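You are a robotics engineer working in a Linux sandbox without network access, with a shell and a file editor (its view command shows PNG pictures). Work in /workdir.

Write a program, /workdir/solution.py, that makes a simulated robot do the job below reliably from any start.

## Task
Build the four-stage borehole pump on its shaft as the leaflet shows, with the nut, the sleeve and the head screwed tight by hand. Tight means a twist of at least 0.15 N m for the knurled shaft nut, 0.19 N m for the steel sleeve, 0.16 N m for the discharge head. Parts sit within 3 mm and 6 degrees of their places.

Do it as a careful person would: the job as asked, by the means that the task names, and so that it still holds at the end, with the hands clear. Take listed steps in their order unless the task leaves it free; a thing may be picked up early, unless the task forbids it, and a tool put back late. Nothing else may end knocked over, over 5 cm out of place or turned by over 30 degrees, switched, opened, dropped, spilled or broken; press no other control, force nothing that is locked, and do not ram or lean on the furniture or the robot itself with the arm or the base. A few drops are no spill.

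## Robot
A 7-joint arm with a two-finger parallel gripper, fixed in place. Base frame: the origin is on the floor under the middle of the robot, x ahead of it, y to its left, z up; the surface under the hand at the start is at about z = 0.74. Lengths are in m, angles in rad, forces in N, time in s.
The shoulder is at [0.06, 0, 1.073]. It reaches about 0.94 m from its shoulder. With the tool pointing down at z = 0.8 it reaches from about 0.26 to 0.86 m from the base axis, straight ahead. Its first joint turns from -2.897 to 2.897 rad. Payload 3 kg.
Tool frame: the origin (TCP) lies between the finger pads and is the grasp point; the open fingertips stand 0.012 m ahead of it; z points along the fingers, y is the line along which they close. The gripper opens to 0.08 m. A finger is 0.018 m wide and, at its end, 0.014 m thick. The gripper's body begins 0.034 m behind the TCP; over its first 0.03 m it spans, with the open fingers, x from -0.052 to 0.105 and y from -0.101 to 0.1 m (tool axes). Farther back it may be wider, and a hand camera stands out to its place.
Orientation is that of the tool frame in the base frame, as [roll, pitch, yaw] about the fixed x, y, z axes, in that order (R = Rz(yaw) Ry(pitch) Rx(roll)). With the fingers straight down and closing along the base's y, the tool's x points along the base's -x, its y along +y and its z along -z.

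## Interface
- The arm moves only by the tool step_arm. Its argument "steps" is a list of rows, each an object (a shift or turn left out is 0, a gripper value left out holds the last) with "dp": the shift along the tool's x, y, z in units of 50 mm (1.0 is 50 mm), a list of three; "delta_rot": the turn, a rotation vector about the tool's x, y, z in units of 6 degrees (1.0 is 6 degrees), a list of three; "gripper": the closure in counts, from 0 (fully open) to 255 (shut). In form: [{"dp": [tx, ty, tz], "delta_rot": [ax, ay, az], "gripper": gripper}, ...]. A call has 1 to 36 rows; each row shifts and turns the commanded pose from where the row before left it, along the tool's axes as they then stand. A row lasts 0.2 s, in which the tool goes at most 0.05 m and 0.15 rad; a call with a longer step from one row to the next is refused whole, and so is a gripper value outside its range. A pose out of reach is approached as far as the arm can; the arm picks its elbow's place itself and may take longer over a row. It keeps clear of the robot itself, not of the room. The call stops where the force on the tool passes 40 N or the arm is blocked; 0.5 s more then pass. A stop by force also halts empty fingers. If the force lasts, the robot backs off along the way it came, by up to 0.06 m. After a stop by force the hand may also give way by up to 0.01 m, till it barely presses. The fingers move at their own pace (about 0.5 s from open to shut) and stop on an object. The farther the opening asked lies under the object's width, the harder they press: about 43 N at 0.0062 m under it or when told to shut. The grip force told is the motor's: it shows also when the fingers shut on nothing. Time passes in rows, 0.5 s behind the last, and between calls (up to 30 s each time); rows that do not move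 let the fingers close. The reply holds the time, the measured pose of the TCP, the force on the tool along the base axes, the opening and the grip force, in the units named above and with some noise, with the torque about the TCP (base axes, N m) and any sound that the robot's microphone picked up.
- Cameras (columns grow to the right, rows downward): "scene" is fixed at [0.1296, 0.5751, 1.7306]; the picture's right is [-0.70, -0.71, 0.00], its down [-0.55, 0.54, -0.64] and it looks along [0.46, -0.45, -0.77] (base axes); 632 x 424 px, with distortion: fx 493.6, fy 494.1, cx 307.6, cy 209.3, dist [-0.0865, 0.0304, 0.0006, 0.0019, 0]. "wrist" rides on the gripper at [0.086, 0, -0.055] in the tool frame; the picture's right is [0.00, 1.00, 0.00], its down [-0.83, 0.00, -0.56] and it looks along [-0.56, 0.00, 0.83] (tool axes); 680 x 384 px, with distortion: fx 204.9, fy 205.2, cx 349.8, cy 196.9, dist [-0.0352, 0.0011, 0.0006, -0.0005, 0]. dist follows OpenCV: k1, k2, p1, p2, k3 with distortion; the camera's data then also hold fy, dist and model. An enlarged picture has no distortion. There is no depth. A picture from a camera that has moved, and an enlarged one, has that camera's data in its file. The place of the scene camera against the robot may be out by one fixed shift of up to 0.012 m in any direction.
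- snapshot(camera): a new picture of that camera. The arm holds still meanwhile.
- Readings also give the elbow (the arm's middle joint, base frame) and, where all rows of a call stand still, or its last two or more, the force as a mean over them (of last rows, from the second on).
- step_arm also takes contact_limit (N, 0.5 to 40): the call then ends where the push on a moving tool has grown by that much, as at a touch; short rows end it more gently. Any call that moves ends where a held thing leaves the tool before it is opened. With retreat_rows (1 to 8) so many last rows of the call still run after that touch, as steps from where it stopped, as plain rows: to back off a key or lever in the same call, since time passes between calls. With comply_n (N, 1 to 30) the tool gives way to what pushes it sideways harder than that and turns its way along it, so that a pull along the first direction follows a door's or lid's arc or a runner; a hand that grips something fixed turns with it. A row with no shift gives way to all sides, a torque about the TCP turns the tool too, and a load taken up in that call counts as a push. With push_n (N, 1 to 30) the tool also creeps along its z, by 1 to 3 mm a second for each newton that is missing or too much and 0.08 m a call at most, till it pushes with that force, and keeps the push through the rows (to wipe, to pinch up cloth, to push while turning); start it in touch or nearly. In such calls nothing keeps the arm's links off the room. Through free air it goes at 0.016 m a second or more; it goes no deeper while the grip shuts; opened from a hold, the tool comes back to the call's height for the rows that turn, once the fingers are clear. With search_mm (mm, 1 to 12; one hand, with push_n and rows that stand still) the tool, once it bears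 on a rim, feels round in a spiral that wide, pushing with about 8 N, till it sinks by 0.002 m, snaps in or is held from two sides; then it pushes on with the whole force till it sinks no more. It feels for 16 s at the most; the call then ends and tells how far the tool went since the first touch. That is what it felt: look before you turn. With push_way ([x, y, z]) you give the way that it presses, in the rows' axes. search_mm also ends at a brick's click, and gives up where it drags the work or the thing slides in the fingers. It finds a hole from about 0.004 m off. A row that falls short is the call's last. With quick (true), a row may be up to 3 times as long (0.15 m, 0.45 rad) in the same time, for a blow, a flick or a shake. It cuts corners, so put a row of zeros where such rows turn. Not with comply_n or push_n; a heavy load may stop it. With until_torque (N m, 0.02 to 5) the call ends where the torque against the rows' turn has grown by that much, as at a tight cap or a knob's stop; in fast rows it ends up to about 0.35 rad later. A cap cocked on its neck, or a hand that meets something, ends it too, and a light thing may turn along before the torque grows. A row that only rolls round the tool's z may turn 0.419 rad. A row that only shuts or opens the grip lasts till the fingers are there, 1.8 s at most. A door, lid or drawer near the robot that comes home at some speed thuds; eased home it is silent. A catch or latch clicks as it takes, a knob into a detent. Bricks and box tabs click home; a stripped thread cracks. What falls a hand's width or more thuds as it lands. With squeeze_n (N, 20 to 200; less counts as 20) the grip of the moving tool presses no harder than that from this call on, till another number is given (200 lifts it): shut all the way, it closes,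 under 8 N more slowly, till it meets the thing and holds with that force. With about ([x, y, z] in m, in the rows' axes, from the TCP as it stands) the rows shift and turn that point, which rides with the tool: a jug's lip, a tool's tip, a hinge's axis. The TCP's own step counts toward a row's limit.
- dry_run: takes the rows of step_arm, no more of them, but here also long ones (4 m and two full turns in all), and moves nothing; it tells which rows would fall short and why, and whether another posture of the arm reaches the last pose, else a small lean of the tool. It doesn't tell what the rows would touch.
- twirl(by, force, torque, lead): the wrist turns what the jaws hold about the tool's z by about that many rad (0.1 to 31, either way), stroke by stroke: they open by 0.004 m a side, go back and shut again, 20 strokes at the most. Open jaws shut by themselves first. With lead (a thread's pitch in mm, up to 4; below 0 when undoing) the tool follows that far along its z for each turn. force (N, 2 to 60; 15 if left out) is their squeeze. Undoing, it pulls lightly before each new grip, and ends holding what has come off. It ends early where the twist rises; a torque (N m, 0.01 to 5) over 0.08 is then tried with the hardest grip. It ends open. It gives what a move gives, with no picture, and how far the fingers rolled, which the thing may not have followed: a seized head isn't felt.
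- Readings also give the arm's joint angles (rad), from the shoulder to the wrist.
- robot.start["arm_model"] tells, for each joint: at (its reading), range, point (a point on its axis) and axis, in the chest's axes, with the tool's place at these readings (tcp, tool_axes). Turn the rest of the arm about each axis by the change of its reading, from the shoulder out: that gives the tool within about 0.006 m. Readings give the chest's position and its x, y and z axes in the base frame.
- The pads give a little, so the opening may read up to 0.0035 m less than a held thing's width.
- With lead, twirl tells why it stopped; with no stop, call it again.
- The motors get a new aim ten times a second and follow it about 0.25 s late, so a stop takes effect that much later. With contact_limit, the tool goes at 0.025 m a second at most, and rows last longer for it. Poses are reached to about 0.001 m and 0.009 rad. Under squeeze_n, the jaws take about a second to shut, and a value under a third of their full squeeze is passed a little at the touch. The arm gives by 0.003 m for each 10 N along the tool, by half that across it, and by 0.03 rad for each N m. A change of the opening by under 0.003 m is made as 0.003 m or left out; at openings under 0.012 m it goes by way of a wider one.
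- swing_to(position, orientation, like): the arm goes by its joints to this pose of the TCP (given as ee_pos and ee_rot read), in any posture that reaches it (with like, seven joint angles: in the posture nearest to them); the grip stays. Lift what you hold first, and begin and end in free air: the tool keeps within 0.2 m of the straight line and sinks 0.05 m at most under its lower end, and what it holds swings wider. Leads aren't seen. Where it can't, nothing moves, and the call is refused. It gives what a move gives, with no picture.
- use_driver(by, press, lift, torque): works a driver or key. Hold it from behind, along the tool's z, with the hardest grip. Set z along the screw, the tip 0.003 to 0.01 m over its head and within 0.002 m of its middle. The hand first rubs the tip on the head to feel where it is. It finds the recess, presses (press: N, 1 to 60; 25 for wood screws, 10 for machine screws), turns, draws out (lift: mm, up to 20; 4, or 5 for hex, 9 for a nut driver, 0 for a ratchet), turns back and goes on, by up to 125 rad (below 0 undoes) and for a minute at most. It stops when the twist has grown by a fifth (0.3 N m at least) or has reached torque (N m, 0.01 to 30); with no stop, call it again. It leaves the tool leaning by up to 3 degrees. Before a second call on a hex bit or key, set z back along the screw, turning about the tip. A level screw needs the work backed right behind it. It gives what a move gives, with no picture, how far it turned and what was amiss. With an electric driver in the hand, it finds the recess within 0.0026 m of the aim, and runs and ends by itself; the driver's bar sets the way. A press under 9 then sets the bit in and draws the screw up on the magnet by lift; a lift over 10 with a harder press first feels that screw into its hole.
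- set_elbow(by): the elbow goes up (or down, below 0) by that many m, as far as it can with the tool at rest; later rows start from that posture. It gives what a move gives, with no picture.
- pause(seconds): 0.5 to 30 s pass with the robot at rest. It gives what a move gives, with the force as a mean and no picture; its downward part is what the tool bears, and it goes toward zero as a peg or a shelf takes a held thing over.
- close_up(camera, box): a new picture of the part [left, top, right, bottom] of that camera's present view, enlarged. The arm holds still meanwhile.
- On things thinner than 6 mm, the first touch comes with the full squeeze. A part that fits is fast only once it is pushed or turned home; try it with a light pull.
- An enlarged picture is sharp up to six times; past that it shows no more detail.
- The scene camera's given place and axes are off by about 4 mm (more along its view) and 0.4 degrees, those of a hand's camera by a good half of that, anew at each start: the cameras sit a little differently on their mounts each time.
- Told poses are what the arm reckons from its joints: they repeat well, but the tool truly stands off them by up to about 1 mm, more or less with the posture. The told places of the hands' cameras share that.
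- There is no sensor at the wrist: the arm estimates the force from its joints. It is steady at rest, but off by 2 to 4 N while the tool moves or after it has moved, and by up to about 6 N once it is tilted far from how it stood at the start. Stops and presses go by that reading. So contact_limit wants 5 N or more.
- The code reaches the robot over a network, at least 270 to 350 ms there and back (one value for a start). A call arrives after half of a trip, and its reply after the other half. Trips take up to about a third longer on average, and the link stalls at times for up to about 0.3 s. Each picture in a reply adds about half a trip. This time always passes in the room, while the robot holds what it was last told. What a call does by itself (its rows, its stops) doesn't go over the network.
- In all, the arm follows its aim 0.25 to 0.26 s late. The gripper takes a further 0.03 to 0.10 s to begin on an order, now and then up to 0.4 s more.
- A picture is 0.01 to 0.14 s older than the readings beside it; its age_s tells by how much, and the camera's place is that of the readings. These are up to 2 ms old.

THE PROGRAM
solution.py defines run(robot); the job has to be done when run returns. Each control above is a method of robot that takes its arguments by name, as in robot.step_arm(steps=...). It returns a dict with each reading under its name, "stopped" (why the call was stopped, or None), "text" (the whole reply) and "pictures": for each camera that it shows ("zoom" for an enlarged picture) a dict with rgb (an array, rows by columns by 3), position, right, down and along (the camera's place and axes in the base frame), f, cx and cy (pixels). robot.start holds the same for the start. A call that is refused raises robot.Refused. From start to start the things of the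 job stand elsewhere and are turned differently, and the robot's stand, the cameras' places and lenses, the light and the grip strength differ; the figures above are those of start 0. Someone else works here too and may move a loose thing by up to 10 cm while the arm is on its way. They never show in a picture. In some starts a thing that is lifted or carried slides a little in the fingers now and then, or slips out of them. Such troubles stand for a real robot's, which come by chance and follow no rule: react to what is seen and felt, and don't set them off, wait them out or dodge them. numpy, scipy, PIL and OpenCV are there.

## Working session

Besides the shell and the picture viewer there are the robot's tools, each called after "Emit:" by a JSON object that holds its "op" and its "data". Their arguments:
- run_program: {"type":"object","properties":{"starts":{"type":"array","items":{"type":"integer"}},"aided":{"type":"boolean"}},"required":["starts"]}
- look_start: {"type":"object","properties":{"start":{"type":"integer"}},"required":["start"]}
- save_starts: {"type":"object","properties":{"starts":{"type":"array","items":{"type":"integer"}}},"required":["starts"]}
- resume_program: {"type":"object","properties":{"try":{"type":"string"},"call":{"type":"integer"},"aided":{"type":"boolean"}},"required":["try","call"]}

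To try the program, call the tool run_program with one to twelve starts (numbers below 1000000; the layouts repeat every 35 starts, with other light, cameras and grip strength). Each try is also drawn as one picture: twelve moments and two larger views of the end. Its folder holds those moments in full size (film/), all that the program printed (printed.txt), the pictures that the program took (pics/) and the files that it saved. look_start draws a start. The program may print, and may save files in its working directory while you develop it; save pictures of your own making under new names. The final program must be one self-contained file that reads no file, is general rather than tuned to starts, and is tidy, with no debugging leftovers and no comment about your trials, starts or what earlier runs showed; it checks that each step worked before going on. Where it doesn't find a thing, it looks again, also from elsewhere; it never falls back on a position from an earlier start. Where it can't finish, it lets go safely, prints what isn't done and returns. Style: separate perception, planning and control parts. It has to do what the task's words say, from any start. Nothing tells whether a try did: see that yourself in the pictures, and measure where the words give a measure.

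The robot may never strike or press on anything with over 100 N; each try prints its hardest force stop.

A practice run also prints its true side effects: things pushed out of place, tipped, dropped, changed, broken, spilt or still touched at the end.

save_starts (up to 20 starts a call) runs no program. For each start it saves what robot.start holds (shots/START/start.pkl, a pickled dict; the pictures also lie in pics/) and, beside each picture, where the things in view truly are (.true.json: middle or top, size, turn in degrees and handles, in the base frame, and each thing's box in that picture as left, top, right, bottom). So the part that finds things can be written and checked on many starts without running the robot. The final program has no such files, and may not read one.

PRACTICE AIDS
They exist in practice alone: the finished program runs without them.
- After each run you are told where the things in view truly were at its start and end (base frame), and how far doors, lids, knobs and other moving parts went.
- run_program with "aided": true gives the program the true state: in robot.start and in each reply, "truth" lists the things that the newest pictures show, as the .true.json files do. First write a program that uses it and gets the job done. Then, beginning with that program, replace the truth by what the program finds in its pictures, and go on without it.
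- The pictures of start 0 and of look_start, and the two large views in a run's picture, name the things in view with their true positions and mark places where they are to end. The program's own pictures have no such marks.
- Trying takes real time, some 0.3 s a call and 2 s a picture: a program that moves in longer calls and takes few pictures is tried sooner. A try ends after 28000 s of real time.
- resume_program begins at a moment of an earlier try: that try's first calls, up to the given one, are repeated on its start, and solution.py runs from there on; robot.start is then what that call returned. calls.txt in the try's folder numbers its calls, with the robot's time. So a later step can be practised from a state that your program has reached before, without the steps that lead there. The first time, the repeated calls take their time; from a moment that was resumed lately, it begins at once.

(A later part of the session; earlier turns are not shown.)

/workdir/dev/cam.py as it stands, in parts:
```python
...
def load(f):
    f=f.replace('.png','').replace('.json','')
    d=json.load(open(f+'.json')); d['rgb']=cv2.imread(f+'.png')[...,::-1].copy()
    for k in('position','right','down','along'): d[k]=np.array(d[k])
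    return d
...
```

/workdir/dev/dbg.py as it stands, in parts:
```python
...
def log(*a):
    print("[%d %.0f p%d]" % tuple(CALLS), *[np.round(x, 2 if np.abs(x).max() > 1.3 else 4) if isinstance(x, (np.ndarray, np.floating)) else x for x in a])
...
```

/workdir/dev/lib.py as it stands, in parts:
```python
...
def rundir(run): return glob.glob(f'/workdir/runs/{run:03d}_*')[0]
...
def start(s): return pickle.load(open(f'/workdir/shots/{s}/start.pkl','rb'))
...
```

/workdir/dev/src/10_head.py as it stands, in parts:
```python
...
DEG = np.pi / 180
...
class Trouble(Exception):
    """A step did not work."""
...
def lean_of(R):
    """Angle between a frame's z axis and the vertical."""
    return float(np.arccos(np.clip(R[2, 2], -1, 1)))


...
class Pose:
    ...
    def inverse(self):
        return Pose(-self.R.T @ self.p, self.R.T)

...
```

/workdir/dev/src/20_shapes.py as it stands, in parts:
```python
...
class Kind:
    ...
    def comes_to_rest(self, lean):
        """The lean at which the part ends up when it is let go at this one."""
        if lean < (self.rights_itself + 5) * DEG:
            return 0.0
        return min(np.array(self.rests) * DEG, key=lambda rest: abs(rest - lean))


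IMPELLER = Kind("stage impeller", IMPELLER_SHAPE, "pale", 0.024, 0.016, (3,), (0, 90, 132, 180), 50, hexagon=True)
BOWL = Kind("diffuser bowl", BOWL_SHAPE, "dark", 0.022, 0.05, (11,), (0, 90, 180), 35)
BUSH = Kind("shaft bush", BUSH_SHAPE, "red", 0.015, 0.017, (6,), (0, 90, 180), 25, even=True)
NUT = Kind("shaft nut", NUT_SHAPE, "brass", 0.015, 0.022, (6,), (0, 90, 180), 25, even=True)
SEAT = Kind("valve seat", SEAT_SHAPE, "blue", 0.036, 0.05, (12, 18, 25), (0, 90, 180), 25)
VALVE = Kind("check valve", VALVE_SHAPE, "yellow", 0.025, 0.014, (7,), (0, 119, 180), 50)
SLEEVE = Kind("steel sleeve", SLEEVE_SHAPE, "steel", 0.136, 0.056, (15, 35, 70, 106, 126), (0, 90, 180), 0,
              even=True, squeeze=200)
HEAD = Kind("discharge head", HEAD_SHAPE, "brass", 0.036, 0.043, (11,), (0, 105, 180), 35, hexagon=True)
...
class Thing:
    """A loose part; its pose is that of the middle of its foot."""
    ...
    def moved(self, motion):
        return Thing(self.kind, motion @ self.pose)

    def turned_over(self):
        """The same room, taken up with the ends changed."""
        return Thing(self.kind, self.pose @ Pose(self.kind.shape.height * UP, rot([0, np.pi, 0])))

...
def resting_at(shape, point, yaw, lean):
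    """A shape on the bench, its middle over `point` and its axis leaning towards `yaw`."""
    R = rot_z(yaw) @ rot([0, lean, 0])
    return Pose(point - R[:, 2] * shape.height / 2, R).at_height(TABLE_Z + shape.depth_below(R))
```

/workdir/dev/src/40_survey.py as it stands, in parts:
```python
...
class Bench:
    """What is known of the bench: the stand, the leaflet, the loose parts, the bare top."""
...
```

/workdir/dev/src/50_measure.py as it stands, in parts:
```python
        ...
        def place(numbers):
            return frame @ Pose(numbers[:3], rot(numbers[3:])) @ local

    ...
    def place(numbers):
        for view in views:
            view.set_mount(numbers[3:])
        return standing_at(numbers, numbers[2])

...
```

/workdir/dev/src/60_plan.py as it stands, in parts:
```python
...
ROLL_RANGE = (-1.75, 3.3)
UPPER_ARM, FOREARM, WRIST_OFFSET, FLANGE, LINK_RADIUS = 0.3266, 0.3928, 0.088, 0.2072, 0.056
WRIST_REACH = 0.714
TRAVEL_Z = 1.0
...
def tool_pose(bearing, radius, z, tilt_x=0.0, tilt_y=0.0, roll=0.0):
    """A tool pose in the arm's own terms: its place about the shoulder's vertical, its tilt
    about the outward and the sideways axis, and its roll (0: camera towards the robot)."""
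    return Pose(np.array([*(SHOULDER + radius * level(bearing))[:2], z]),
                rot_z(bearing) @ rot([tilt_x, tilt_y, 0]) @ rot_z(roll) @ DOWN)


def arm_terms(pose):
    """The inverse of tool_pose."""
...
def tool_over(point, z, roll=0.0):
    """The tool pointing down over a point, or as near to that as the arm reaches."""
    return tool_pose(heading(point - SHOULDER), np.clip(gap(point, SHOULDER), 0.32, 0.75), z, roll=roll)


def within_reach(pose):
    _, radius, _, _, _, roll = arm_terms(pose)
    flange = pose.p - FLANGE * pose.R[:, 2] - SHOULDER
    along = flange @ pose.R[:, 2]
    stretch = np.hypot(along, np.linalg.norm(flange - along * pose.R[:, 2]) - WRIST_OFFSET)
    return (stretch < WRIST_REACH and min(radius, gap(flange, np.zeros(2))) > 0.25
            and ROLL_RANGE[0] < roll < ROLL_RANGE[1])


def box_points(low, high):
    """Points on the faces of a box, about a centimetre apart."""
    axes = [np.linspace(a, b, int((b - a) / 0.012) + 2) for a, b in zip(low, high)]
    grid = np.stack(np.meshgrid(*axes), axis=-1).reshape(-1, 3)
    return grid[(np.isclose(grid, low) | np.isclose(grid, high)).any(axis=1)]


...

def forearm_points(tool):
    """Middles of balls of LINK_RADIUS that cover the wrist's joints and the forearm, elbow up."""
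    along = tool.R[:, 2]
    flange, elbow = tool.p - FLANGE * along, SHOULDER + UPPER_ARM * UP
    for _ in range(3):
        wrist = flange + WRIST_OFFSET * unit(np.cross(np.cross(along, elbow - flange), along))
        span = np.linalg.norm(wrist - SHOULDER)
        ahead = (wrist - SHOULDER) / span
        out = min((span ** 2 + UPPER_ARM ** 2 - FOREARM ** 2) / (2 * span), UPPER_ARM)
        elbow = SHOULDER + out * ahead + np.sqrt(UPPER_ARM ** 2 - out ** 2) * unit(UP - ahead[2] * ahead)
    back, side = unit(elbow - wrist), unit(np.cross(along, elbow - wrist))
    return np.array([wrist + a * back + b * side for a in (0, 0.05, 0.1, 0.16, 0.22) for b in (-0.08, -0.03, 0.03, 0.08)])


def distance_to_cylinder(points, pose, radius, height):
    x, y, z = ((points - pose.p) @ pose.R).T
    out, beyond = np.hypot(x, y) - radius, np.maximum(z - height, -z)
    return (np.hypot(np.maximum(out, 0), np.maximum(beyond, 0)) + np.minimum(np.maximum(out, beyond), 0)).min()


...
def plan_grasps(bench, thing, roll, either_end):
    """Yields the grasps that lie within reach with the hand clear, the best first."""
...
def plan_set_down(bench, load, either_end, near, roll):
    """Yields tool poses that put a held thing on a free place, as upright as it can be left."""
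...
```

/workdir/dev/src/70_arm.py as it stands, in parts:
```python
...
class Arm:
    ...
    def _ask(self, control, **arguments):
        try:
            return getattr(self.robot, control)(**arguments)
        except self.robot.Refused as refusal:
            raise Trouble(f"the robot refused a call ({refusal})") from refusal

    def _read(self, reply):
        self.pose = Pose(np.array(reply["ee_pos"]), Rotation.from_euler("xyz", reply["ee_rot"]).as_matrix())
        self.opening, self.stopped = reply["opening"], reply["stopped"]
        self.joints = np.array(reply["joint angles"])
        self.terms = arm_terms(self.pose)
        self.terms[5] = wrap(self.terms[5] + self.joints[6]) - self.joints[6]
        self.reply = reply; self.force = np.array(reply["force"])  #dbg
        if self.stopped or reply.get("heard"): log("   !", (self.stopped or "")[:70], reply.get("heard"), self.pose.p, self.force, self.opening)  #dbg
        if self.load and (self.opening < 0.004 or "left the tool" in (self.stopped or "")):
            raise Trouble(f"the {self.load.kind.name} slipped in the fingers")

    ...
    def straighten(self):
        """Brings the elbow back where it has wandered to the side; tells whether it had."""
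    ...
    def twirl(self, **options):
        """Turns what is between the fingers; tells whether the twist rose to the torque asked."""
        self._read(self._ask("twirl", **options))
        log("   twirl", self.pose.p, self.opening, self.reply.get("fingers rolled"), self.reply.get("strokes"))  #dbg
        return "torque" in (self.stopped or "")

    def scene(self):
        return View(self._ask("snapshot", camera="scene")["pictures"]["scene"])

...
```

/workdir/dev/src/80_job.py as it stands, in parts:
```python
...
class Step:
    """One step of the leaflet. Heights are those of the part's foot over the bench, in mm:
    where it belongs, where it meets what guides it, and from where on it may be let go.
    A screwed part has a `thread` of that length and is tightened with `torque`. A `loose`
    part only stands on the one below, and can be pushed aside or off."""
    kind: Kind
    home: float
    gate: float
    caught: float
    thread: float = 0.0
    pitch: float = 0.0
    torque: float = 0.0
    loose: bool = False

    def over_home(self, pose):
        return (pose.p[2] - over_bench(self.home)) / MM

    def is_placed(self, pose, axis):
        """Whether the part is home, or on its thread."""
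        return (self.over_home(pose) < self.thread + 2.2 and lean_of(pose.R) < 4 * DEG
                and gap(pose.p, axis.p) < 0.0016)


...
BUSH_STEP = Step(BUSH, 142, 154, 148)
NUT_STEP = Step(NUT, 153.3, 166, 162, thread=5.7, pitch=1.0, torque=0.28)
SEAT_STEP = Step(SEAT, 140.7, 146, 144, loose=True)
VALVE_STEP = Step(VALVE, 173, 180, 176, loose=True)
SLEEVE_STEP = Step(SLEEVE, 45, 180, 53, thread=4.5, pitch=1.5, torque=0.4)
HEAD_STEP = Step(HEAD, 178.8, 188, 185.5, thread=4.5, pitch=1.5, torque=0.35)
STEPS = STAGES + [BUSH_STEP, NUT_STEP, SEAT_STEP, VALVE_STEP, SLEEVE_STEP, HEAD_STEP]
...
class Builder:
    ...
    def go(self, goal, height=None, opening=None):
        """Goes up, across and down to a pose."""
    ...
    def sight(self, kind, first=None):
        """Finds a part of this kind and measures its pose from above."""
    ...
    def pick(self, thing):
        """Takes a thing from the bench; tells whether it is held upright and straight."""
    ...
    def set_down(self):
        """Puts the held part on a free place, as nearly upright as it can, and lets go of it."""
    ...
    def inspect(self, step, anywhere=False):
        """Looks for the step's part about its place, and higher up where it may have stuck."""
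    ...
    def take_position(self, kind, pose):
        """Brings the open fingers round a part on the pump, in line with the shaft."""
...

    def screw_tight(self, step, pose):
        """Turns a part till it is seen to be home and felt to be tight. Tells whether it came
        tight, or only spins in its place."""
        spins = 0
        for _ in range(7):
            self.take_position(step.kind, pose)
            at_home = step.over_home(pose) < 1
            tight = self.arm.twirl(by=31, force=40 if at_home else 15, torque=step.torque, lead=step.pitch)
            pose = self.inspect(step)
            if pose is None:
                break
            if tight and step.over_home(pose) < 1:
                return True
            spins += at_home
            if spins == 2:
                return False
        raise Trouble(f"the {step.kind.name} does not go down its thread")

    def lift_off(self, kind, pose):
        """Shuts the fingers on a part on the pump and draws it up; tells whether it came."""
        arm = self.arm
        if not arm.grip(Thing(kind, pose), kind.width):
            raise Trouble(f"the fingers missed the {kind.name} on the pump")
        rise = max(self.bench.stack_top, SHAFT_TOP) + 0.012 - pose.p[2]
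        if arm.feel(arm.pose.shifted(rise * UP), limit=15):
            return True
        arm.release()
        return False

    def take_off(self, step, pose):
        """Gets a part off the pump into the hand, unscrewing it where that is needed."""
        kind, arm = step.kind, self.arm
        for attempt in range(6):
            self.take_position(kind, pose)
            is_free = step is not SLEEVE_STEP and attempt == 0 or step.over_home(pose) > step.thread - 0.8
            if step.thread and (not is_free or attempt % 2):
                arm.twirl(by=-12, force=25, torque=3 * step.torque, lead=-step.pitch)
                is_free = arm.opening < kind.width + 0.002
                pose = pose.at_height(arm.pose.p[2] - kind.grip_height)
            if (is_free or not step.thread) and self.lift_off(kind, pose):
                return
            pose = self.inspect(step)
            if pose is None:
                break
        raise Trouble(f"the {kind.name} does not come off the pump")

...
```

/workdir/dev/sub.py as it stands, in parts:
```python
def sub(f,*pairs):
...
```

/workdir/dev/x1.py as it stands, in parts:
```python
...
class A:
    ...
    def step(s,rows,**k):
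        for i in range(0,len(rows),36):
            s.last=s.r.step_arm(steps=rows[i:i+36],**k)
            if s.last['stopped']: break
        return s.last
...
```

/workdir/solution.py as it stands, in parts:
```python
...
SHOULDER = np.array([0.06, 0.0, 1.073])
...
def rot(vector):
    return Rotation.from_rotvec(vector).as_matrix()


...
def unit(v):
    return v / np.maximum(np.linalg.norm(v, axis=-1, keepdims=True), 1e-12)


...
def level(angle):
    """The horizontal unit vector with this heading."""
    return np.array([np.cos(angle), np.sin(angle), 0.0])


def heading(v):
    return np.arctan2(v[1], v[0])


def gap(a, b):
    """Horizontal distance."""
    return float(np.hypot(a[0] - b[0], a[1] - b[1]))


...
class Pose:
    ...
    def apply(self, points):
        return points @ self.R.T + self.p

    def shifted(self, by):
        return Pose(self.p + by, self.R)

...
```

View /workdir/runs/026_start2/film.png

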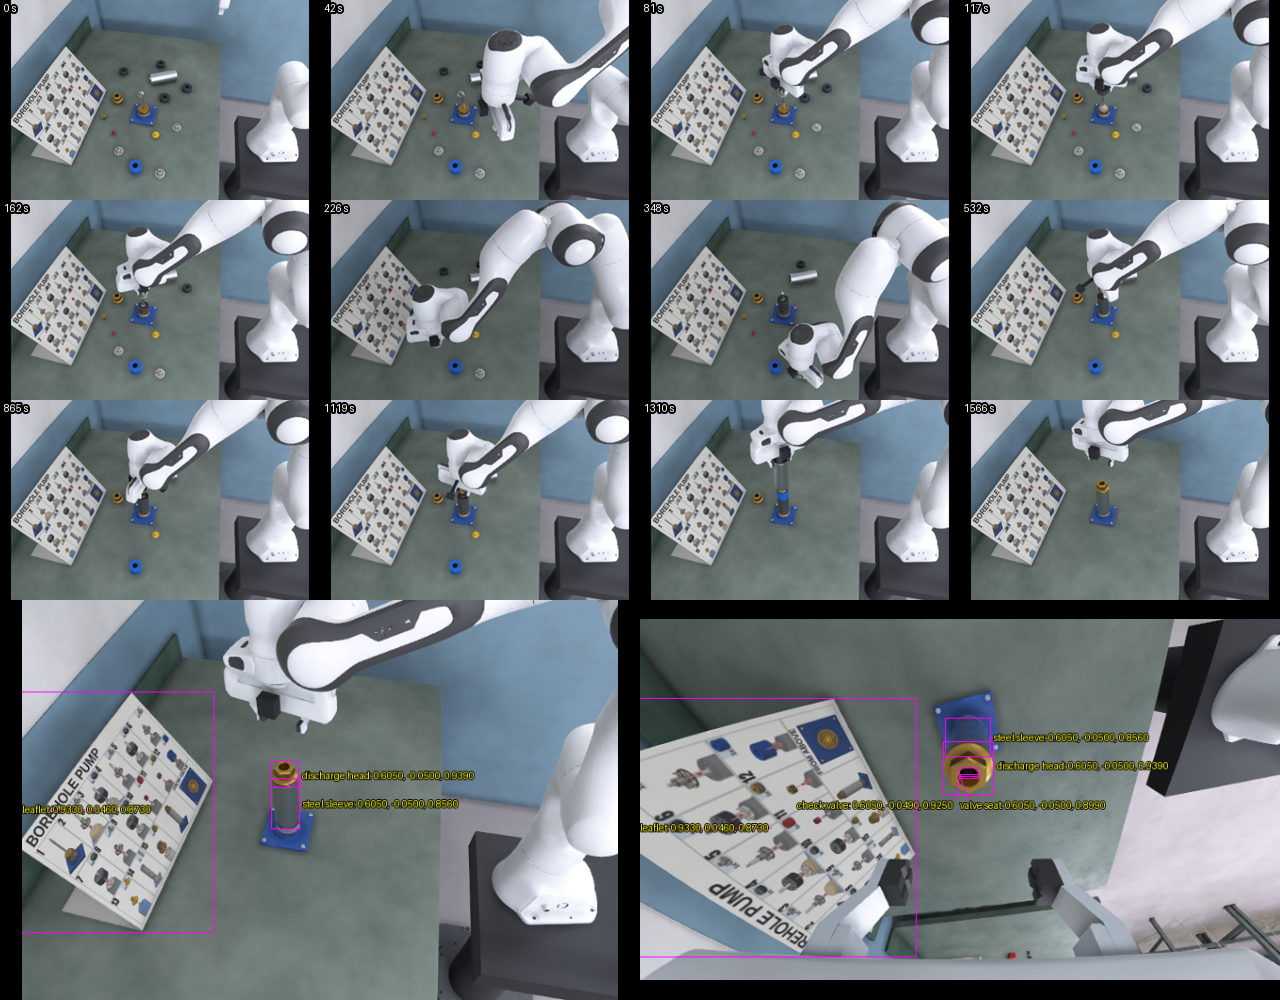

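```bash
cd /workdir; cat dev/sub.py; cat > /tmp/e1.py <<'E'
exec(open('dev/sub.py').read())
sub('80_job.py',
("""    A screwed part has a `thread` of that length and is tightened with `torque`. A `loose`
    part only stands on the one below, and can be pushed aside or off.\"\"\"""",
"""    A screwed part has a `thread` of that length and counts as tight from `twist` N m on.
    A `loose` part only stands on the one below, and can be pushed aside or off.\"\"\""""),
("    torque: float = 0.0\n","    twist: float = 0.0\n"),
("pitch=1.0, torque=0.28","pitch=1.0, twist=0.15"),
("pitch=1.5, torque=0.4)","pitch=1.5, twist=0.19)"),
("pitch=1.5, torque=0.35)","pitch=1.5, twist=0.16)"),
("torque=3 * step.torque","torque=6 * step.twist"),
(("    def screw_tight(self, step, pose):","    def lift_off("),
'''    def screw_tight(self, step, pose):
        """Turns a part till it is seen to be home and felt to be tight. Tells whether it came
        tight, or only spins in its place. Twice the twist that counts as tight is asked for
        at first, and less where the fingers slip before they get there."""
        margins = [2.0, 1.25, 1.05]
        for _ in range(9):
            self.take_position(step.kind, pose)
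            left = max(step.over_home(pose), 0)
            tight = self.arm.twirl(by=min(5 + 10 * left / step.pitch, 31), force=40 if left < 1 else 15,
                                   torque=margins[0] * step.twist, lead=step.pitch)
            pose = self.inspect(step)
            if pose is None:
                break
            if tight and step.over_home(pose) < 1:
                return True
            if not tight and left < 1:
                del margins[0]
            if not margins:
                return False
        raise Trouble(f"the {step.kind.name} does not go down its thread")

'''))
sub('70_arm.py',("self.pose.p, self.force, self.opening)  #dbg","self.pose.p, self.force, self.opening, self.joints if 'blocked' in (self.stopped or '') else '')  #dbg"))
E
python3 /tmp/e1.py; sed -n '/def screw_tight/,/def lift_off/p' dev/src/80_job.py
cat > dev/exp/stand.py <<'E'
def experiment(b):
    a=b.arm
    b.bench.things=[t for t in b.bench.things]
    thing=b.sight(SLEEVE); b.pick(thing)
    tool=tool_pose(-0.56,0.545,0.8455,-0.72,-1.24,2.61)
    _f=a.feel
    def feel(goal,limit=10):
        log("before",a.joints,a.reply["elbow"],a.terms); a.scene()
        r=_f(goal,limit); log("after",a.joints,a.reply["elbow"]); a.scene(); return r
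    a.feel=feel
    b.set_down()
E
python3 dev/build.py dev 26 30 dev/exp/stand.py; cat dev/build.py
```

```text
def sub(f,*pairs):
    f='/workdir/dev/src/'+f; s=open(f).read()
    for a,b in pairs:
        if isinstance(a,tuple):
            i=s.index(a[0]); j=s.index(a[1],i) if a[1] else len(s); s=s[:i]+b+s[j:]
        else:
            assert a in s,a
            s=s.replace(a,b)
    open(f,'w').write(s)
    def screw_tight(self, step, pose):
        """Turns a part till it is seen to be home and felt to be tight. Tells whether it came
        tight, or only spins in its place. Twice the twist that counts as tight is asked for
        at first, and less where the fingers slip before they get there."""
        margins = [2.0, 1.25, 1.05]
        for _ in range(9):
            self.take_position(step.kind, pose)
            left = max(step.over_home(pose), 0)
            tight = self.arm.twirl(by=min(5 + 10 * left / step.pitch, 31), force=40 if left < 1 else 15,
                                   torque=margins[0] * step.twist, lead=step.pitch)
            pose = self.inspect(step)
            if pose is None:
                break
            if tight and step.over_home(pose) < 1:
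                return True
            if not tight and left < 1:
                del margins[0]
            if not margins:
                return False
        raise Trouble(f"the {step.kind.name} does not go down its thread")

    def lift_off(self, kind, pose):
/workdir/runs/026_start1 call 30
# build.py final | dev [run step [experiment.py]]
import sys,glob,base64,zlib,pickle
src=''.join(open(f).read() for f in sorted(glob.glob('/workdir/dev/src/*.py')))
if sys.argv[1]=='final':
    src=''.join(l for l in src.splitlines(True) if not l.rstrip().endswith('#dbg'))
else:
    src+=open('/workdir/dev/dbg.py').read()
    if len(sys.argv)>2:
        d=glob.glob('/workdir/runs/%03d_*'%int(sys.argv[2]))[0]; f=(glob.glob(d+'/state%02d.pkl'%int(sys.argv[3]))+glob.glob(d+'/state%03d.pkl'%int(sys.argv[3])))[0]
        b=open(f,'rb').read(); print(d,'call',pickle.loads(b)['call'])
        src+='STATE=%r\nFIRST=%d\n'%(base64.b64encode(zlib.compress(b)),int(sys.argv[3]))
        if len(sys.argv)>4: src+=open(sys.argv[4]).read()
    else: src+='STATE=None\n'
compile(src,'solution.py','exec'); open('/workdir/solution.py','w').write(src)
```

```bash
cd /workdir; sed -i "s|d=glob.glob('/workdir/runs/%03d_\*'%int(sys.argv\[2\]))\[0\]|d=glob.glob('/workdir/runs/%03d_start%s'%(int(sys.argv[2].split(':')[0]),(sys.argv[2].split(':')+['*'])[1]))[0]|" dev/build.py; python3 dev/build.py dev 26:2 30 dev/exp/stand.py
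```

```text
/workdir/runs/026_start2 call 30
```

Emit:
{"op": "resume_program", "data": {"try": "026_start2", "call": 30}}

```text
start 2: the program ran to its end; ended at 77 s after 14 calls; force stops 0; side effects: none; picture: runs/029_start2/film.png
truly, at the start (base frame, m): stage impeller middle [0.65, -0.171, 0.751], turned -155.0 degrees; diffuser bowl middle [0.588, -0.407, 0.751], turned -130.0 degrees; stage impeller middle [0.48, 0.219, 0.751], turned 85.0 degrees; diffuser bowl middle [0.421, -0.25, 0.751], turned -109.0 degrees; stage impeller middle [0.669, 0.155, 0.751], turned 80.0 degrees; diffuser bowl middle [0.78, -0.309, 0.751], turned -109.0 degrees; stage impeller middle [0.442, -0.009, 0.751], turned 16.0 degrees; diffuser bowl middle [0.524, -0.163, 0.751], turned 7.0 degrees; shaft bush middle [0.717, 0.079, 0.746], turned 62.0 degrees; valve seat middle [0.579, 0.219, 0.758], turned -45.0 degrees; check valve middle [0.53, 0.05, 0.752], turned -60.0 degrees; knurled shaft nut middle [0.789, 0.002, 0.746], turned 39.0 degrees; steel sleeve middle [0.555, -0.293, 0.768], turned -154.0 degrees; discharge head middle [0.755, -0.112, 0.759], turned -133.0 degrees
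truly, at the end (base frame, m): stage impeller middle [0.65, -0.171, 0.751], turned -155.0 degrees; diffuser bowl middle [0.588, -0.407, 0.751], turned -130.0 degrees; stage impeller middle [0.48, 0.219, 0.751], turned 85.0 degrees; diffuser bowl middle [0.421, -0.25, 0.751], turned -109.0 degrees; stage impeller middle [0.669, 0.155, 0.751], turned 80.0 degrees; diffuser bowl middle [0.78, -0.309, 0.751], turned -109.0 degrees; stage impeller middle [0.442, -0.009, 0.751], turned 16.0 degrees; diffuser bowl middle [0.524, -0.163, 0.751], turned 7.0 degrees; shaft bush middle [0.717, 0.079, 0.746], turned 62.0 degrees; valve seat middle [0.579, 0.219, 0.758], turned -45.0 degrees; check valve middle [0.53, 0.05, 0.752], turned -60.0 degrees; knurled shaft nut middle [0.789, 0.002, 0.746], turned 39.0 degrees; steel sleeve middle [0.549, -0.299, 0.768], turned -64.0 degrees; discharge head middle [0.755, -0.112, 0.759], turned -133.0 degrees
 self._follow(goal, pace, opening, via)
    ~~~~~~~~~~~~^^^^^^^^^^^^^^^^^^^^^^^^^^
  File "solution.py", line 1264, in _follow
    self._read(self._ask("step_arm", steps=rows[first:first + ROWS_PER_CALL], **options))
    ~~~~~~~~~~^^^^^^^^^^^^^^^^^^^^^^^^^^^^^^^^^^^^^^^^^^^^^^^^^^^^^^^^^^^^^^^^^^^^^^^^^^^
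  File "solution.py", line 1253, in _read
    raise Trouble(f"the {self.load.kind.name} slipped in the fingers")
<run_path>.Trouble: the steel sleeve slipped in the fingers

END [44, 77.0, 3]
```

```bash
cd /workdir; cat runs/029_start2/printed.txt | cut -c1-330 | head -30
```

```text
[34 61 p1]    swung [-0.48  0.07 -0.06  1.95 -0.    1.11  0.  ]
[36 62 p2]   look steel sleeve [ 0.5538 -0.2929  0.768 ] [-0.32  1.96] 90 [0.84, 0.19]
[37 62 p2]   grasp [-0.5886  0.5552  0.768   0.075  -0.0445  1.0351] False 0.074 3.4
[40 69 p3]   hover [ 0.585  -0.4687] 0.95
[41 73 p3]    feel [-0.8454  0.3267  0.4   ] [0.5 1.3 0.8]
[42 75 p3]    grip 0.0561 22.6
[43 75 p3]   set down [-0.83  0.54  0.85 -1.48  0.    1.57] 0
[44 77 p3]    ! stopped in row 5: the held thing left the tool; the commanded pose is  None [ 0.5218 -0.3086  0.8423] [ 0.7  0.9 -1.4] 0.0106 
Traceback (most recent call last):
  File "solution.py", line 1893, in run
    if "experiment" in globals(): experiment(b)
                                  ~~~~~~~~~~^^^
  File "solution.py", line 1913, in experiment
    b.set_down()
    ~~~~~~~~~~^^
  File "solution.py", line 1623, in set_down
    self.go(tool.shifted(0.025 * UP))
    ~~~~~~~^^^^^^^^^^^^^^^^^^^^^^^^^^
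  File "solution.py", line 1434, in go
    arm.move(way[0], pace)
    ~~~~~~~~^^^^^^^^^^^^^^
  File "solution.py", line 1274, in move
    self._follow(goal, pace, opening, via)
    ~~~~~~~~~~~~^^^^^^^^^^^^^^^^^^^^^^^^^^
  File "solution.py", line 1264, in _follow
    self._read(self._ask("step_arm", steps=rows[first:first + ROWS_PER_CALL], **options))
    ~~~~~~~~~~^^^^^^^^^^^^^^^^^^^^^^^^^^^^^^^^^^^^^^^^^^^^^^^^^^^^^^^^^^^^^^^^^^^^^^^^^^^
  File "solution.py", line 1253, in _read
    raise Trouble(f"the {self.load.kind.name} slipped in the fingers")
<run_path>.Trouble: the steel sleeve slipped in the fingers
```

View /workdir/runs/029_start2/film.png

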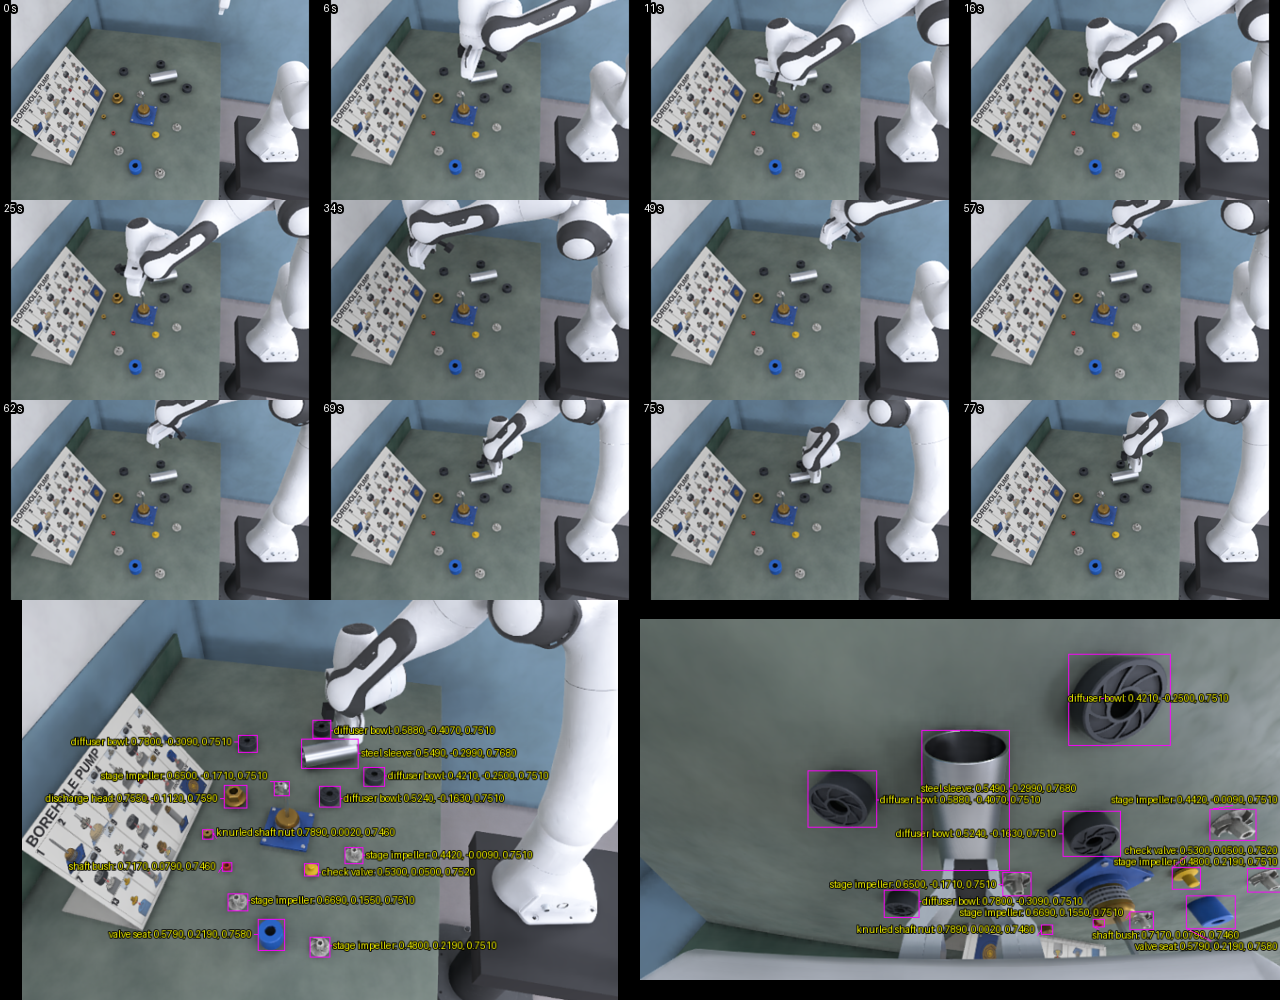

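```bash
cd /workdir; cat > dev/exp/stand.py <<'E'
def experiment(b):
    a=b.arm
    a.straighten()
    b.go(tool_over(b.axis.p,1.0,-.37),1.0)
    b.go(tool_pose(-0.5886,0.5553,1.0,0,0,-.37),1.0)
    log("a",a.joints,a.reply["elbow"])
    b.go(tool_pose(-0.5886,0.5553,.93,0.0751,-0.0445,1.0353),1.0)
    log("a",a.joints,a.reply["elbow"])
    for z in (.93,.89,.875):
        b.go(tool_pose(-0.56,0.545,z,-0.72,-1.24,2.61),.93)
        log(z,a.reply["joint angles"],a.reply["elbow"]); 
    a.scene()
    a.feel(tool_pose(-0.56,0.545,.8455,-0.72,-1.24,2.61))
    log(z,a.reply["joint angles"],a.reply["elbow"]); a.scene()
    pts=forearm_points(a.pose); log("model",pts[:,2].min(),pts[::4])
    pickle.dump(a.robot.start.get("arm_model"),open("am.pkl","wb"))
E
python3 dev/build.py dev 26:2 30 dev/exp/stand.py
```

```text
/workdir/runs/026_start2 call 30
```

Emit:
{"op": "resume_program", "data": {"try": "026_start2", "call": 30}}

```text
start 2: the program ran to its end; ended at 76 s after 11 calls; force stops 0; side effects: none; picture: runs/030_start2/film.png
truly, at the start (base frame, m): stage impeller middle [0.65, -0.171, 0.751], turned -155.0 degrees; diffuser bowl middle [0.588, -0.407, 0.751], turned -130.0 degrees; stage impeller middle [0.48, 0.219, 0.751], turned 85.0 degrees; diffuser bowl middle [0.421, -0.25, 0.751], turned -109.0 degrees; stage impeller middle [0.669, 0.155, 0.751], turned 80.0 degrees; diffuser bowl middle [0.78, -0.309, 0.751], turned -109.0 degrees; stage impeller middle [0.442, -0.009, 0.751], turned 16.0 degrees; diffuser bowl middle [0.524, -0.163, 0.751], turned 7.0 degrees; shaft bush middle [0.717, 0.079, 0.746], turned 62.0 degrees; valve seat middle [0.579, 0.219, 0.758], turned -45.0 degrees; check valve middle [0.53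, 0.05, 0.752], turned -60.0 degrees; knurled shaft nut middle [0.789, 0.002, 0.746], turned 39.0 degrees; steel sleeve middle [0.555, -0.293, 0.768], turned -154.0 degrees; discharge head middle [0.755, -0.112, 0.759], turned -133.0 degrees
truly, at the end (base frame, m): stage impeller middle [0.65, -0.171, 0.751], turned -155.0 degrees; diffuser bowl middle [0.588, -0.407, 0.751], turned -130.0 degrees; stage impeller middle [0.48, 0.219, 0.751], turned 85.0 degrees; stage impeller middle [0.669, 0.155, 0.751], turned 80.0 degrees; diffuser bowl middle [0.78, -0.309, 0.751], turned -109.0 degrees; stage impeller middle [0.442, -0.009, 0.751], turned 16.0 degrees; diffuser bowl middle [0.524, -0.163, 0.751], turned 7.0 degrees; shaft bush middle [0.717, 0.079, 0.746], turned 62.0 degrees; valve seat middle [0.579, 0.219, 0.758], turned -45.0 degrees; check valve middle [0.53, 0.05, 0.752], turned -60.0 degrees; knurled shaft nut middle [0.789, 0.002, 0.746], turned 39.0 degrees; steel sleeve middle [0.555, -0.293, 0.768], turned -154.0 degrees; discharge head middle [0.755, -0.112, 0.759], turned -133.0 degrees
! stopped in row 4: the arm was blocked (forearm on something outside);  None [ 0.5225 -0.2895  0.8505] [-2.6 -0.1  0.9] 0.0799 [ 1.01  1.72 -1.02  2.5   0.59 -0.49 -1.7 ]
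[40 75 p2]    feel [ 0.75 -0.    5.  ] [-2.6 -0.1  0.9]
[40 75 p2] 0.875 [1.012, 1.723, -1.021, 2.498, 0.59, -0.494, -1.695] [0.282, 0.2219, 0.9822]
[41 75 p3] model 0.9394 [[ 0.4776 -0.0986  0.9869]
 [ 0.4584 -0.0914  1.0326]
 [ 0.4393 -0.0842  1.0782]
 [ 0.4163 -0.0755  1.1329]
 [ 0.3934 -0.0669  1.1877]]
END [41, 75.0, 3]
```

```bash
cd /workdir; cat runs/030_start2/printed.txt | cut -c1-230 | head -12; ls runs/030_start2/ runs/030_start2/pics | tail -8; python3 -c "
import pickle;print(pickle.load(open('shots/2/start.pkl','rb'))['arm_model'])"
```

```text
[33 60 p1] a [ 0.24  0.16 -0.85  2.12  0.15  0.93  0.26] [0.1771, -0.035, 1.3761]
[35 65 p1] a [ 0.08  0.26 -0.68  2.22  0.37  0.7  -1.31] [0.205, -0.041, 1.3629]
[36 70 p1] 0.93 [1.061, 1.662, -1.272, 2.632, 0.127, -0.508, -1.443] [0.2811, 0.2339, 1.0201]
[37 71 p1] 0.89 [1.049, 1.712, -1.14, 2.58, 0.346, -0.501, -1.534] [0.279, 0.2299, 0.9951]
[38 72 p1] 0.875 [1.04, 1.716, -1.089, 2.548, 0.461, -0.482, -1.604] [0.2791, 0.228, 0.9901]
[40 75 p2]    ! stopped in row 4: the arm was blocked (forearm on something outside);  None [ 0.5225 -0.2895  0.8505] [-2.6 -0.1  0.9] 0.0799 [ 1.01  1.72 -1.02  2.5   0.59 -0.49 -1.7 ]
[40 75 p2]    feel [ 0.75 -0.    5.  ] [-2.6 -0.1  0.9]
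[40 75 p2] 0.875 [1.012, 1.723, -1.021, 2.498, 0.59, -0.494, -1.695] [0.282, 0.2219, 0.9822]
[41 75 p3] model 0.9394 [[ 0.4776 -0.0986  0.9869]
 [ 0.4584 -0.0914  1.0326]
 [ 0.4393 -0.0842  1.0782]
 [ 0.4163 -0.0755  1.1329]
039_wrist.json
039_wrist.png
040_wrist.json
040_wrist.png
051_scene.json
051_scene.png
053_scene.json
053_scene.png
{'at': [0.01449, -0.52953, -0.76376, 2.19545, -0.3632, 1.36083, -0.59812], 'range': [[-2.86234, 2.86234], [-1.72788, 1.72788], [-2.86234, 2.86234], [0.10472, 3.03687], [-2.86234, 2.86234], [-0.57596, 3.12414], [-3.64774, 2.07694]], 'point': [[0.06, 0.0, 0.0], [0.06, 0.0, 0.0], [-0.0996, -0.0023, 0.2727], [-0.0473, -0.0586, 0.3028], [0.2601, -0.303, 0.298], [0.2601, -0.303, 0.298], [0.3329, -0.3523, 0.1909]], 'axis': [[0.0, 0.0, 1.0], [-0.0144, 0.9999, 0.0], [-0.505, -0.0073, 0.8631], [0.5865, 0.7307, 0.3494], [0.809, -0.5494, -0.2088], [0.5622, 0.827, 0.002], [0.0008, 0.0019, -1.0]], 'slides': [False, False, False, False, False, False, False], 'tcp': [0.333, -0.3521, 0.0909], 'tool_axes': [[-1.0, -0.0011, -0.0008], [-0.0011, 1.0, 0.0019], [0.0008, 0.0019, -1.0]]}
```

View /workdir/runs/030_start2/film.png

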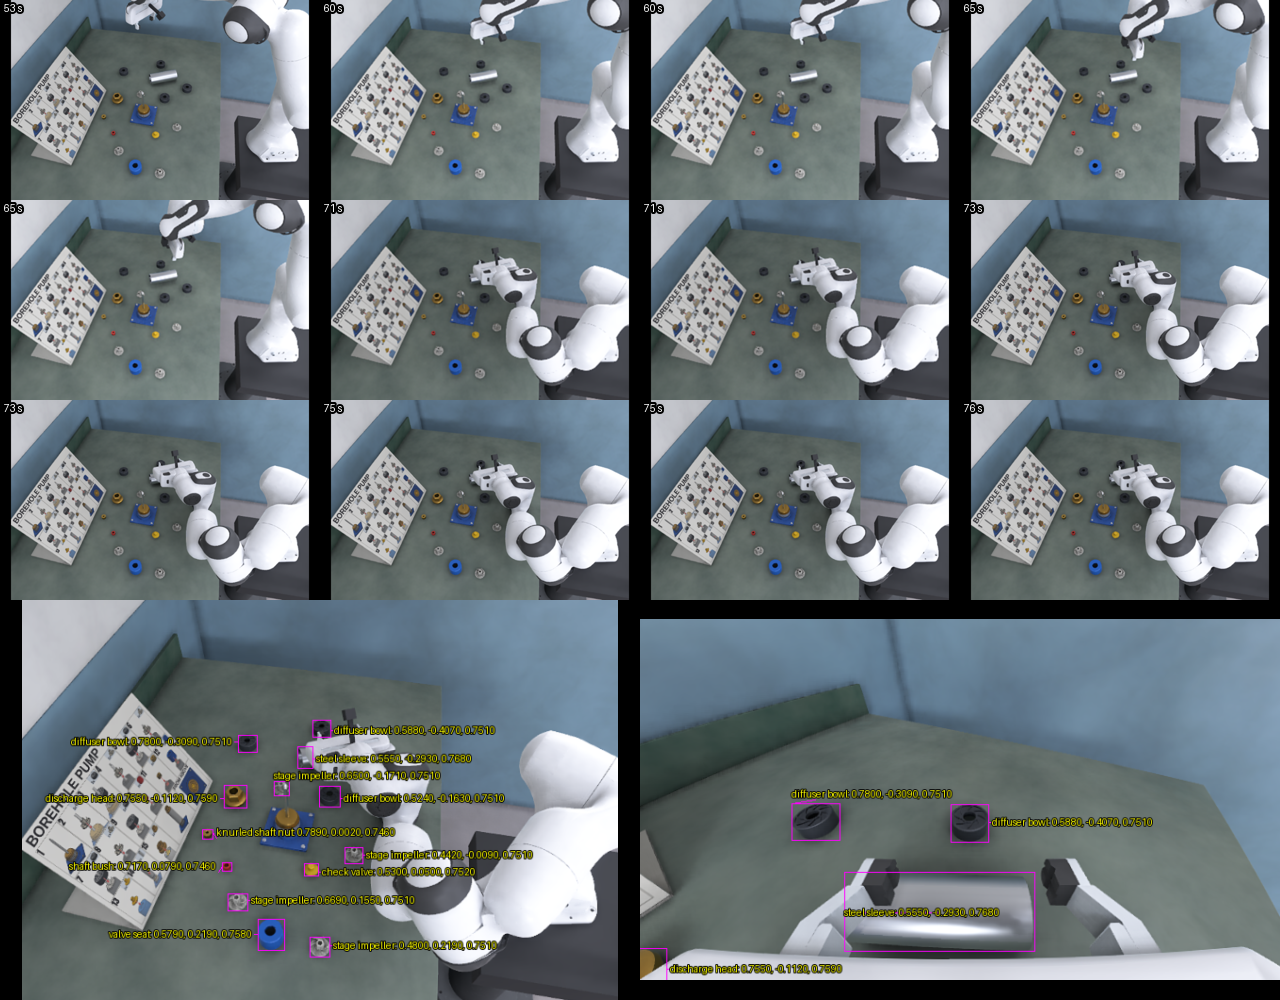

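```bash
cd /workdir; cat > /tmp/e2.py <<'E'
exec(open('dev/sub.py').read())
sub('60_plan.py',
(("def within_reach(pose):","def box_points("),
'''def posture(tool):
    """The arm with its elbow up: the wrist, the axis on which it bends, the forearm's direction,
    and the sine of the angle by which the tool is bent back over the forearm."""
    along = tool.R[:, 2]
    flange = tool.p - FLANGE * along
    wrist = flange - WRIST_OFFSET * level(heading(flange - SHOULDER))
    for _ in range(4):
        span, side = np.linalg.norm(wrist - SHOULDER), level(heading(wrist - SHOULDER) + np.pi / 2)
        dip = np.arccos(min((span ** 2 + FOREARM ** 2 - UPPER_ARM ** 2) / (2 * span * FOREARM), 1))
        forearm = rot((dip + FOREARM_KINK) * side) @ (wrist - SHOULDER) / span
        bend = np.cross(forearm, along)
        hinge = unit(bend * (1 if bend @ side > -abs(along @ side) else -1) + 0.1 * side)
        wrist = flange + WRIST_OFFSET * unit(np.cross(hinge, along))
    return wrist, hinge, forearm, -bend @ side


def within_reach(pose):
    _, radius, _, _, _, roll = arm_terms(pose)
    wrist, _, _, bent_back = posture(pose)
    return (np.linalg.norm(wrist - SHOULDER) < WRIST_REACH and bent_back < 0.3 and ROLL_RANGE[0] < roll < ROLL_RANGE[1]
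            and min(radius, gap(pose.p - FLANGE * pose.R[:, 2], SHOULDER)) > 0.25)


'''),
(("def forearm_points(tool):","def distance_to_cylinder("),
'''def forearm_points(tool):
    """Middles of balls of LINK_RADIUS that cover the wrist's joints and the forearm."""
    wrist, hinge, forearm, _ = posture(tool)
    return np.array([wrist - a * forearm + b * hinge for a in (0, 0.05, 0.1, 0.16, 0.22) for b in (-0.08, -0.03, 0.03, 0.08)])


'''),
("WRIST_REACH = 0.714","FOREARM_KINK, WRIST_REACH = 0.212, 0.714"))
E
python3 /tmp/e2.py; python3 dev/build.py final; cat > /tmp/fk.py <<'E'
exec(open('/workdir/solution.py').read())
import pickle
am=pickle.load(open('/workdir/shots/2/start.pkl','rb'))['arm_model']
def fk(q):
    T=Pose(np.zeros(3)); out=[]
    for i in range(7):
        p=np.array(am['point'][i]); ax=unit(np.array(am['axis'][i]))
        out.append((T.apply(p)+[0,0,1.073],T.R@ax))
        T=T@Pose(p,rot(ax*(q[i]-am['at'][i])))@Pose(-p)
    return (T@Pose(np.array(am['tcp']),np.array(am['tool_axes']).T)).shifted(np.array([0,0,1.073])),out
if __name__=="__main__":
  rng=np.random.default_rng(0); E=[]
  for _ in range(3000):
    q=[0,rng.uniform(-.3,1.2),0,rng.uniform(.5,2.6),rng.uniform(-1.7,1.7),rng.uniform(-.5,2.2),0]
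    t,o=fk(q)
    if t.p[2]>1.05 or t.p[2]<.74 or t.R[2,2]>0.05 or not within_reach(t): continue
    w,h,f,b=posture(t); E.append((np.linalg.norm(w-o[4][0]),q[4],q[5],b))
  E=np.array(E); print(len(E),np.percentile(E[:,0],[50,75,90,95,99])); print(E[E[:,0]>.04].round(2)[:25])
  for tr in ([-0.56,0.545,.8455,-0.72,-1.24,2.61],[-0.83,0.54,0.85,-1.48,0,1.57],[0,.55,.85,1.28,-.74,0],[0,.55,.77,0,-.8,0],[0,.7,.77,0,-.8,0],[0,.35,.77,0,0,0],[0,.30,.77,0,0,0],[0,.8,.77,0,0,0],[0,.78,1,0,0,0]):
    t=tool_pose(*tr); print(tr,round(posture(t)[3],2),within_reach(t))
E
python3 /tmp/fk.py; cat /tmp/t11.py | head -60
```

```text
749 [0.0026165  0.01014347 0.05483761 0.11663566 0.17167823]
[[ 0.16  1.07 -0.49  0.09]
 [ 0.1   1.18 -0.11  0.18]
 [ 0.17  1.57 -0.3   0.2 ]
 [ 0.05  1.01  0.11 -0.1 ]
 [ 0.09  1.44 -0.09  0.17]
 [ 0.16 -1.38 -0.49  0.05]
 [ 0.05 -1.05 -0.18  0.19]
 [ 0.07 -1.43 -0.21  0.21]
 [ 0.1  -1.42 -0.12  0.17]
 [ 0.05 -0.81 -0.12  0.14]
 [ 0.17  1.68 -0.4   0.22]
 [ 0.1   1.14 -0.06  0.15]
 [ 0.08  1.33  0.1  -0.13]
 [ 0.11 -1.09 -0.01  0.09]
 [ 0.16 -1.36 -0.39  0.03]
 [ 0.12  1.63 -0.12  0.25]
 [ 0.16 -1.7  -0.39 -0.04]
 [ 0.06 -0.69 -0.08  0.1 ]
 [ 0.1  -1.47 -0.17  0.18]
 [ 0.11  1.48  0.01 -0.17]
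 [ 0.07  1.16  0.09 -0.11]
 [ 0.09 -1.17  0.04 -0.15]
 [ 0.15 -1.7   0.01  0.2 ]
 [ 0.17 -1.56 -0.27  0.17]
 [ 0.17  1.64 -0.49  0.03]]
[-0.56, 0.545, 0.8455, -0.72, -1.24, 2.61] 0.66 False
[-0.83, 0.54, 0.85, -1.48, 0, 1.57] -0.37 True
[0, 0.55, 0.85, 1.28, -0.74, 0] 0.13 True
[0, 0.55, 0.77, 0, -0.8, 0] 0.76 False
[0, 0.7, 0.77, 0, -0.8, 0] 0.49 False
[0, 0.35, 0.77, 0, 0, 0] -0.05 True
[0, 0.3, 0.77, 0, 0, 0] 0.05 True
[0, 0.8, 0.77, 0, 0, 0] -0.92 False
[0, 0.78, 1, 0, 0, 0] -0.98 True
exec(open('/workdir/dev/lib.py').read())
import time
d=pickle.load(open(rundir(14)+'/state13.pkl','rb'))
B=Bench(Pose(*d['stand']),Pose(*d['leaflet'])); B.top=d['top']; B.middle=d['middle']; B.stack_top=.85
for kind in (IMPELLER,BOWL,BUSH,NUT,SEAT,VALVE,SLEEVE,HEAD):
  for lean in kind.rests[1:]:
    for either in ((False,True) if kind is SLEEVE and lean==90 else (kind.even and kind is not SLEEVE,)):
      if either and lean==180: continue
      th=Thing(kind,resting_at(kind.shape,np.array([.55,-.2,0]),.5,lean*DEG)); t0=time.time(); out=[]
      for it in range(4):
        B.things=[th]
        g=next(plan_grasps(B,th,0.5,either),None)
        if g is None: out.append('NONE'); break
        if g.straight: break
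        load=th.moved(g.tool.inverse()); B.things=[]
        tool=next(plan_set_down(B,load,either,th.centre,arm_terms(g.tool)[5]),None)
        if tool is None: out.append('NOPLACE'); break
        t2=load.moved(tool); l=lean_of(t2.pose.R)
        sg=lambda T: round(np.degrees(np.arctan2(T.R[2,0],-T.R[2,2])))
        out.append(f"pick {sg(g.tool)} z{(g.tool.p[2]-.74)*1e3:.0f} h{(th.pose.inverse()@g.tool).p[2]*1e3:.0f} put {sg(tool)} z{(tool.p[2]-.74)*1e3:.0f} lean {l/DEG:.0f}")
        r=kind.comes_to_rest(l); th=Thing(kind,resting_at(kind.shape,t2.centre,heading(t2.pose.R[:,2]),r))
        if either and th.pose.R[2,2]<-.5: th=th.turned_over()
      print(kind.name,lean,either,' | '.join(out),round(time.time()-t0,1))
```

```bash
cd /workdir; cat > /tmp/t12.py <<'E'
exec(open('/workdir/dev/lib.py').read())
import time,sys
d=pickle.load(open(rundir(14)+'/state13.pkl','rb'))
B=Bench(Pose(*d['stand']),Pose(*d['leaflet'])); B.top=d['top']; B.middle=d['middle']; B.stack_top=.85
print(B.stand.p,B.leaflet.p)
away=heading(B.stand.p-SHOULDER)
for kind in (IMPELLER,BOWL,BUSH,NUT,SEAT,VALVE,SLEEVE,HEAD):
  for lean in kind.rests[1:]:
    for either in ((False,True) if kind is SLEEVE and lean==90 else (kind.even and kind is not SLEEVE,)):
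      if either and lean==180: continue
      res=[]; t0=time.time()
      for r,yaw in [(r,y) for r in (.38,.55,.72) for y in ((0,1.57,3.14) if lean<180 else (0,))]:
        th=Thing(kind,resting_at(kind.shape,tool_pose(away-.45,r,0).p,away-.45+yaw,lean*DEG)); out='LONG'
        for it in range(5):
          B.things=[th]
          g=next(plan_grasps(B,th,0.5,either),None)
          if g is None: out='NONE%d'%it; break
          if g.straight: out=str(it); break
          load=th.moved(g.tool.inverse()); B.things=[]
          tool=next(plan_set_down(B,load,either,th.centre,arm_terms(g.tool)[5]),None)
          if tool is None: out='NOPLACE%d'%it; break
          t2=load.moved(tool); l=lean_of(t2.pose.R)
          rr=kind.comes_to_rest(l); th=Thing(kind,resting_at(kind.shape,t2.centre,heading(t2.pose.R[:,2]),rr))
          if either and th.pose.R[2,2]<-.5: th=th.turned_over()
        res.append(out)
      print(kind.name,lean,either,' '.join(res),round(time.time()-t0,1),flush=True)
E
timeout 570 python3 /tmp/t12.py
```

```text
[0.6536 0.1    0.74  ] [0.8881 0.1375 0.74  ]
stage impeller 90 False 1 1 1 1 1 1 1 1 1 3.6
stage impeller 132 False 1 1 1 1 1 1 2 1 1 3.9
stage impeller 180 False 2 2 2 2.0
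diffuser bowl 90 False 1 1 1 1 1 1 1 1 1 3.5
diffuser bowl 180 False 2 2 2 1.9
shaft bush 90 True 1 1 1 1 1 1 1 1 1 2.8
shaft nut 90 True 1 1 1 1 1 1 1 1 1 2.7
valve seat 90 False 1 1 1 1 1 1 1 1 1 6.6
valve seat 180 False 2 2 2 3.2
check valve 119 False 1 1 2 1 1 1 1 1 1 2.9
check valve 180 False 2 2 2 1.6
steel sleeve 90 False 1 1 1 1 1 1 1 1 1 8.2
steel sleeve 90 True 1 1 1 1 1 1 1 1 1 7.8
steel sleeve 180 False 2 2 2 7.4
discharge head 105 False 1 1 1 1 1 1 1 1 1 3.5
discharge head 180 False 2 2 2 1.9
```

```bash
cd /workdir; cat > dev/exp/stand.py <<'E'
def experiment(b):
    a=b.arm
    def up(tag):
        log(tag,a.joints,a.reply["elbow"],posture(a.pose)[0])
        try:
            r=a._ask("set_elbow",by=0.3); a._read(r); log("  ->",a.joints,a.reply["elbow"],a.stopped,r["text"][:100].replace("\n"," "))
        except Trouble as e: log(e)
    up("start")
    for tr in ([-0.83,0.54,0.95,-1.48,0,1.57],[-0.83,0.54,1,0,0,1],[-0.6,0.54,0.95,1.28,-.74,-.9],[-.6,.54,1,0,0,0],[-0.6,0.5,0.95,-1.28,-.74,2.1],[-.6,.54,1,0,0,0],[-.6,.45,.97,0,1.2,3],[-.6,.54,1,0,0,0],[-0.56,0.545,.95,-0.72,-1.24,2.61],[-.6,.54,1,0,0,0]):
        try: b.go(tool_pose(*tr),1.0)
        except Trouble as e: log(e)
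        up(tr)
E
python3 dev/build.py dev 26:2 30 dev/exp/stand.py
```

```text
/workdir/runs/026_start2 call 30
```

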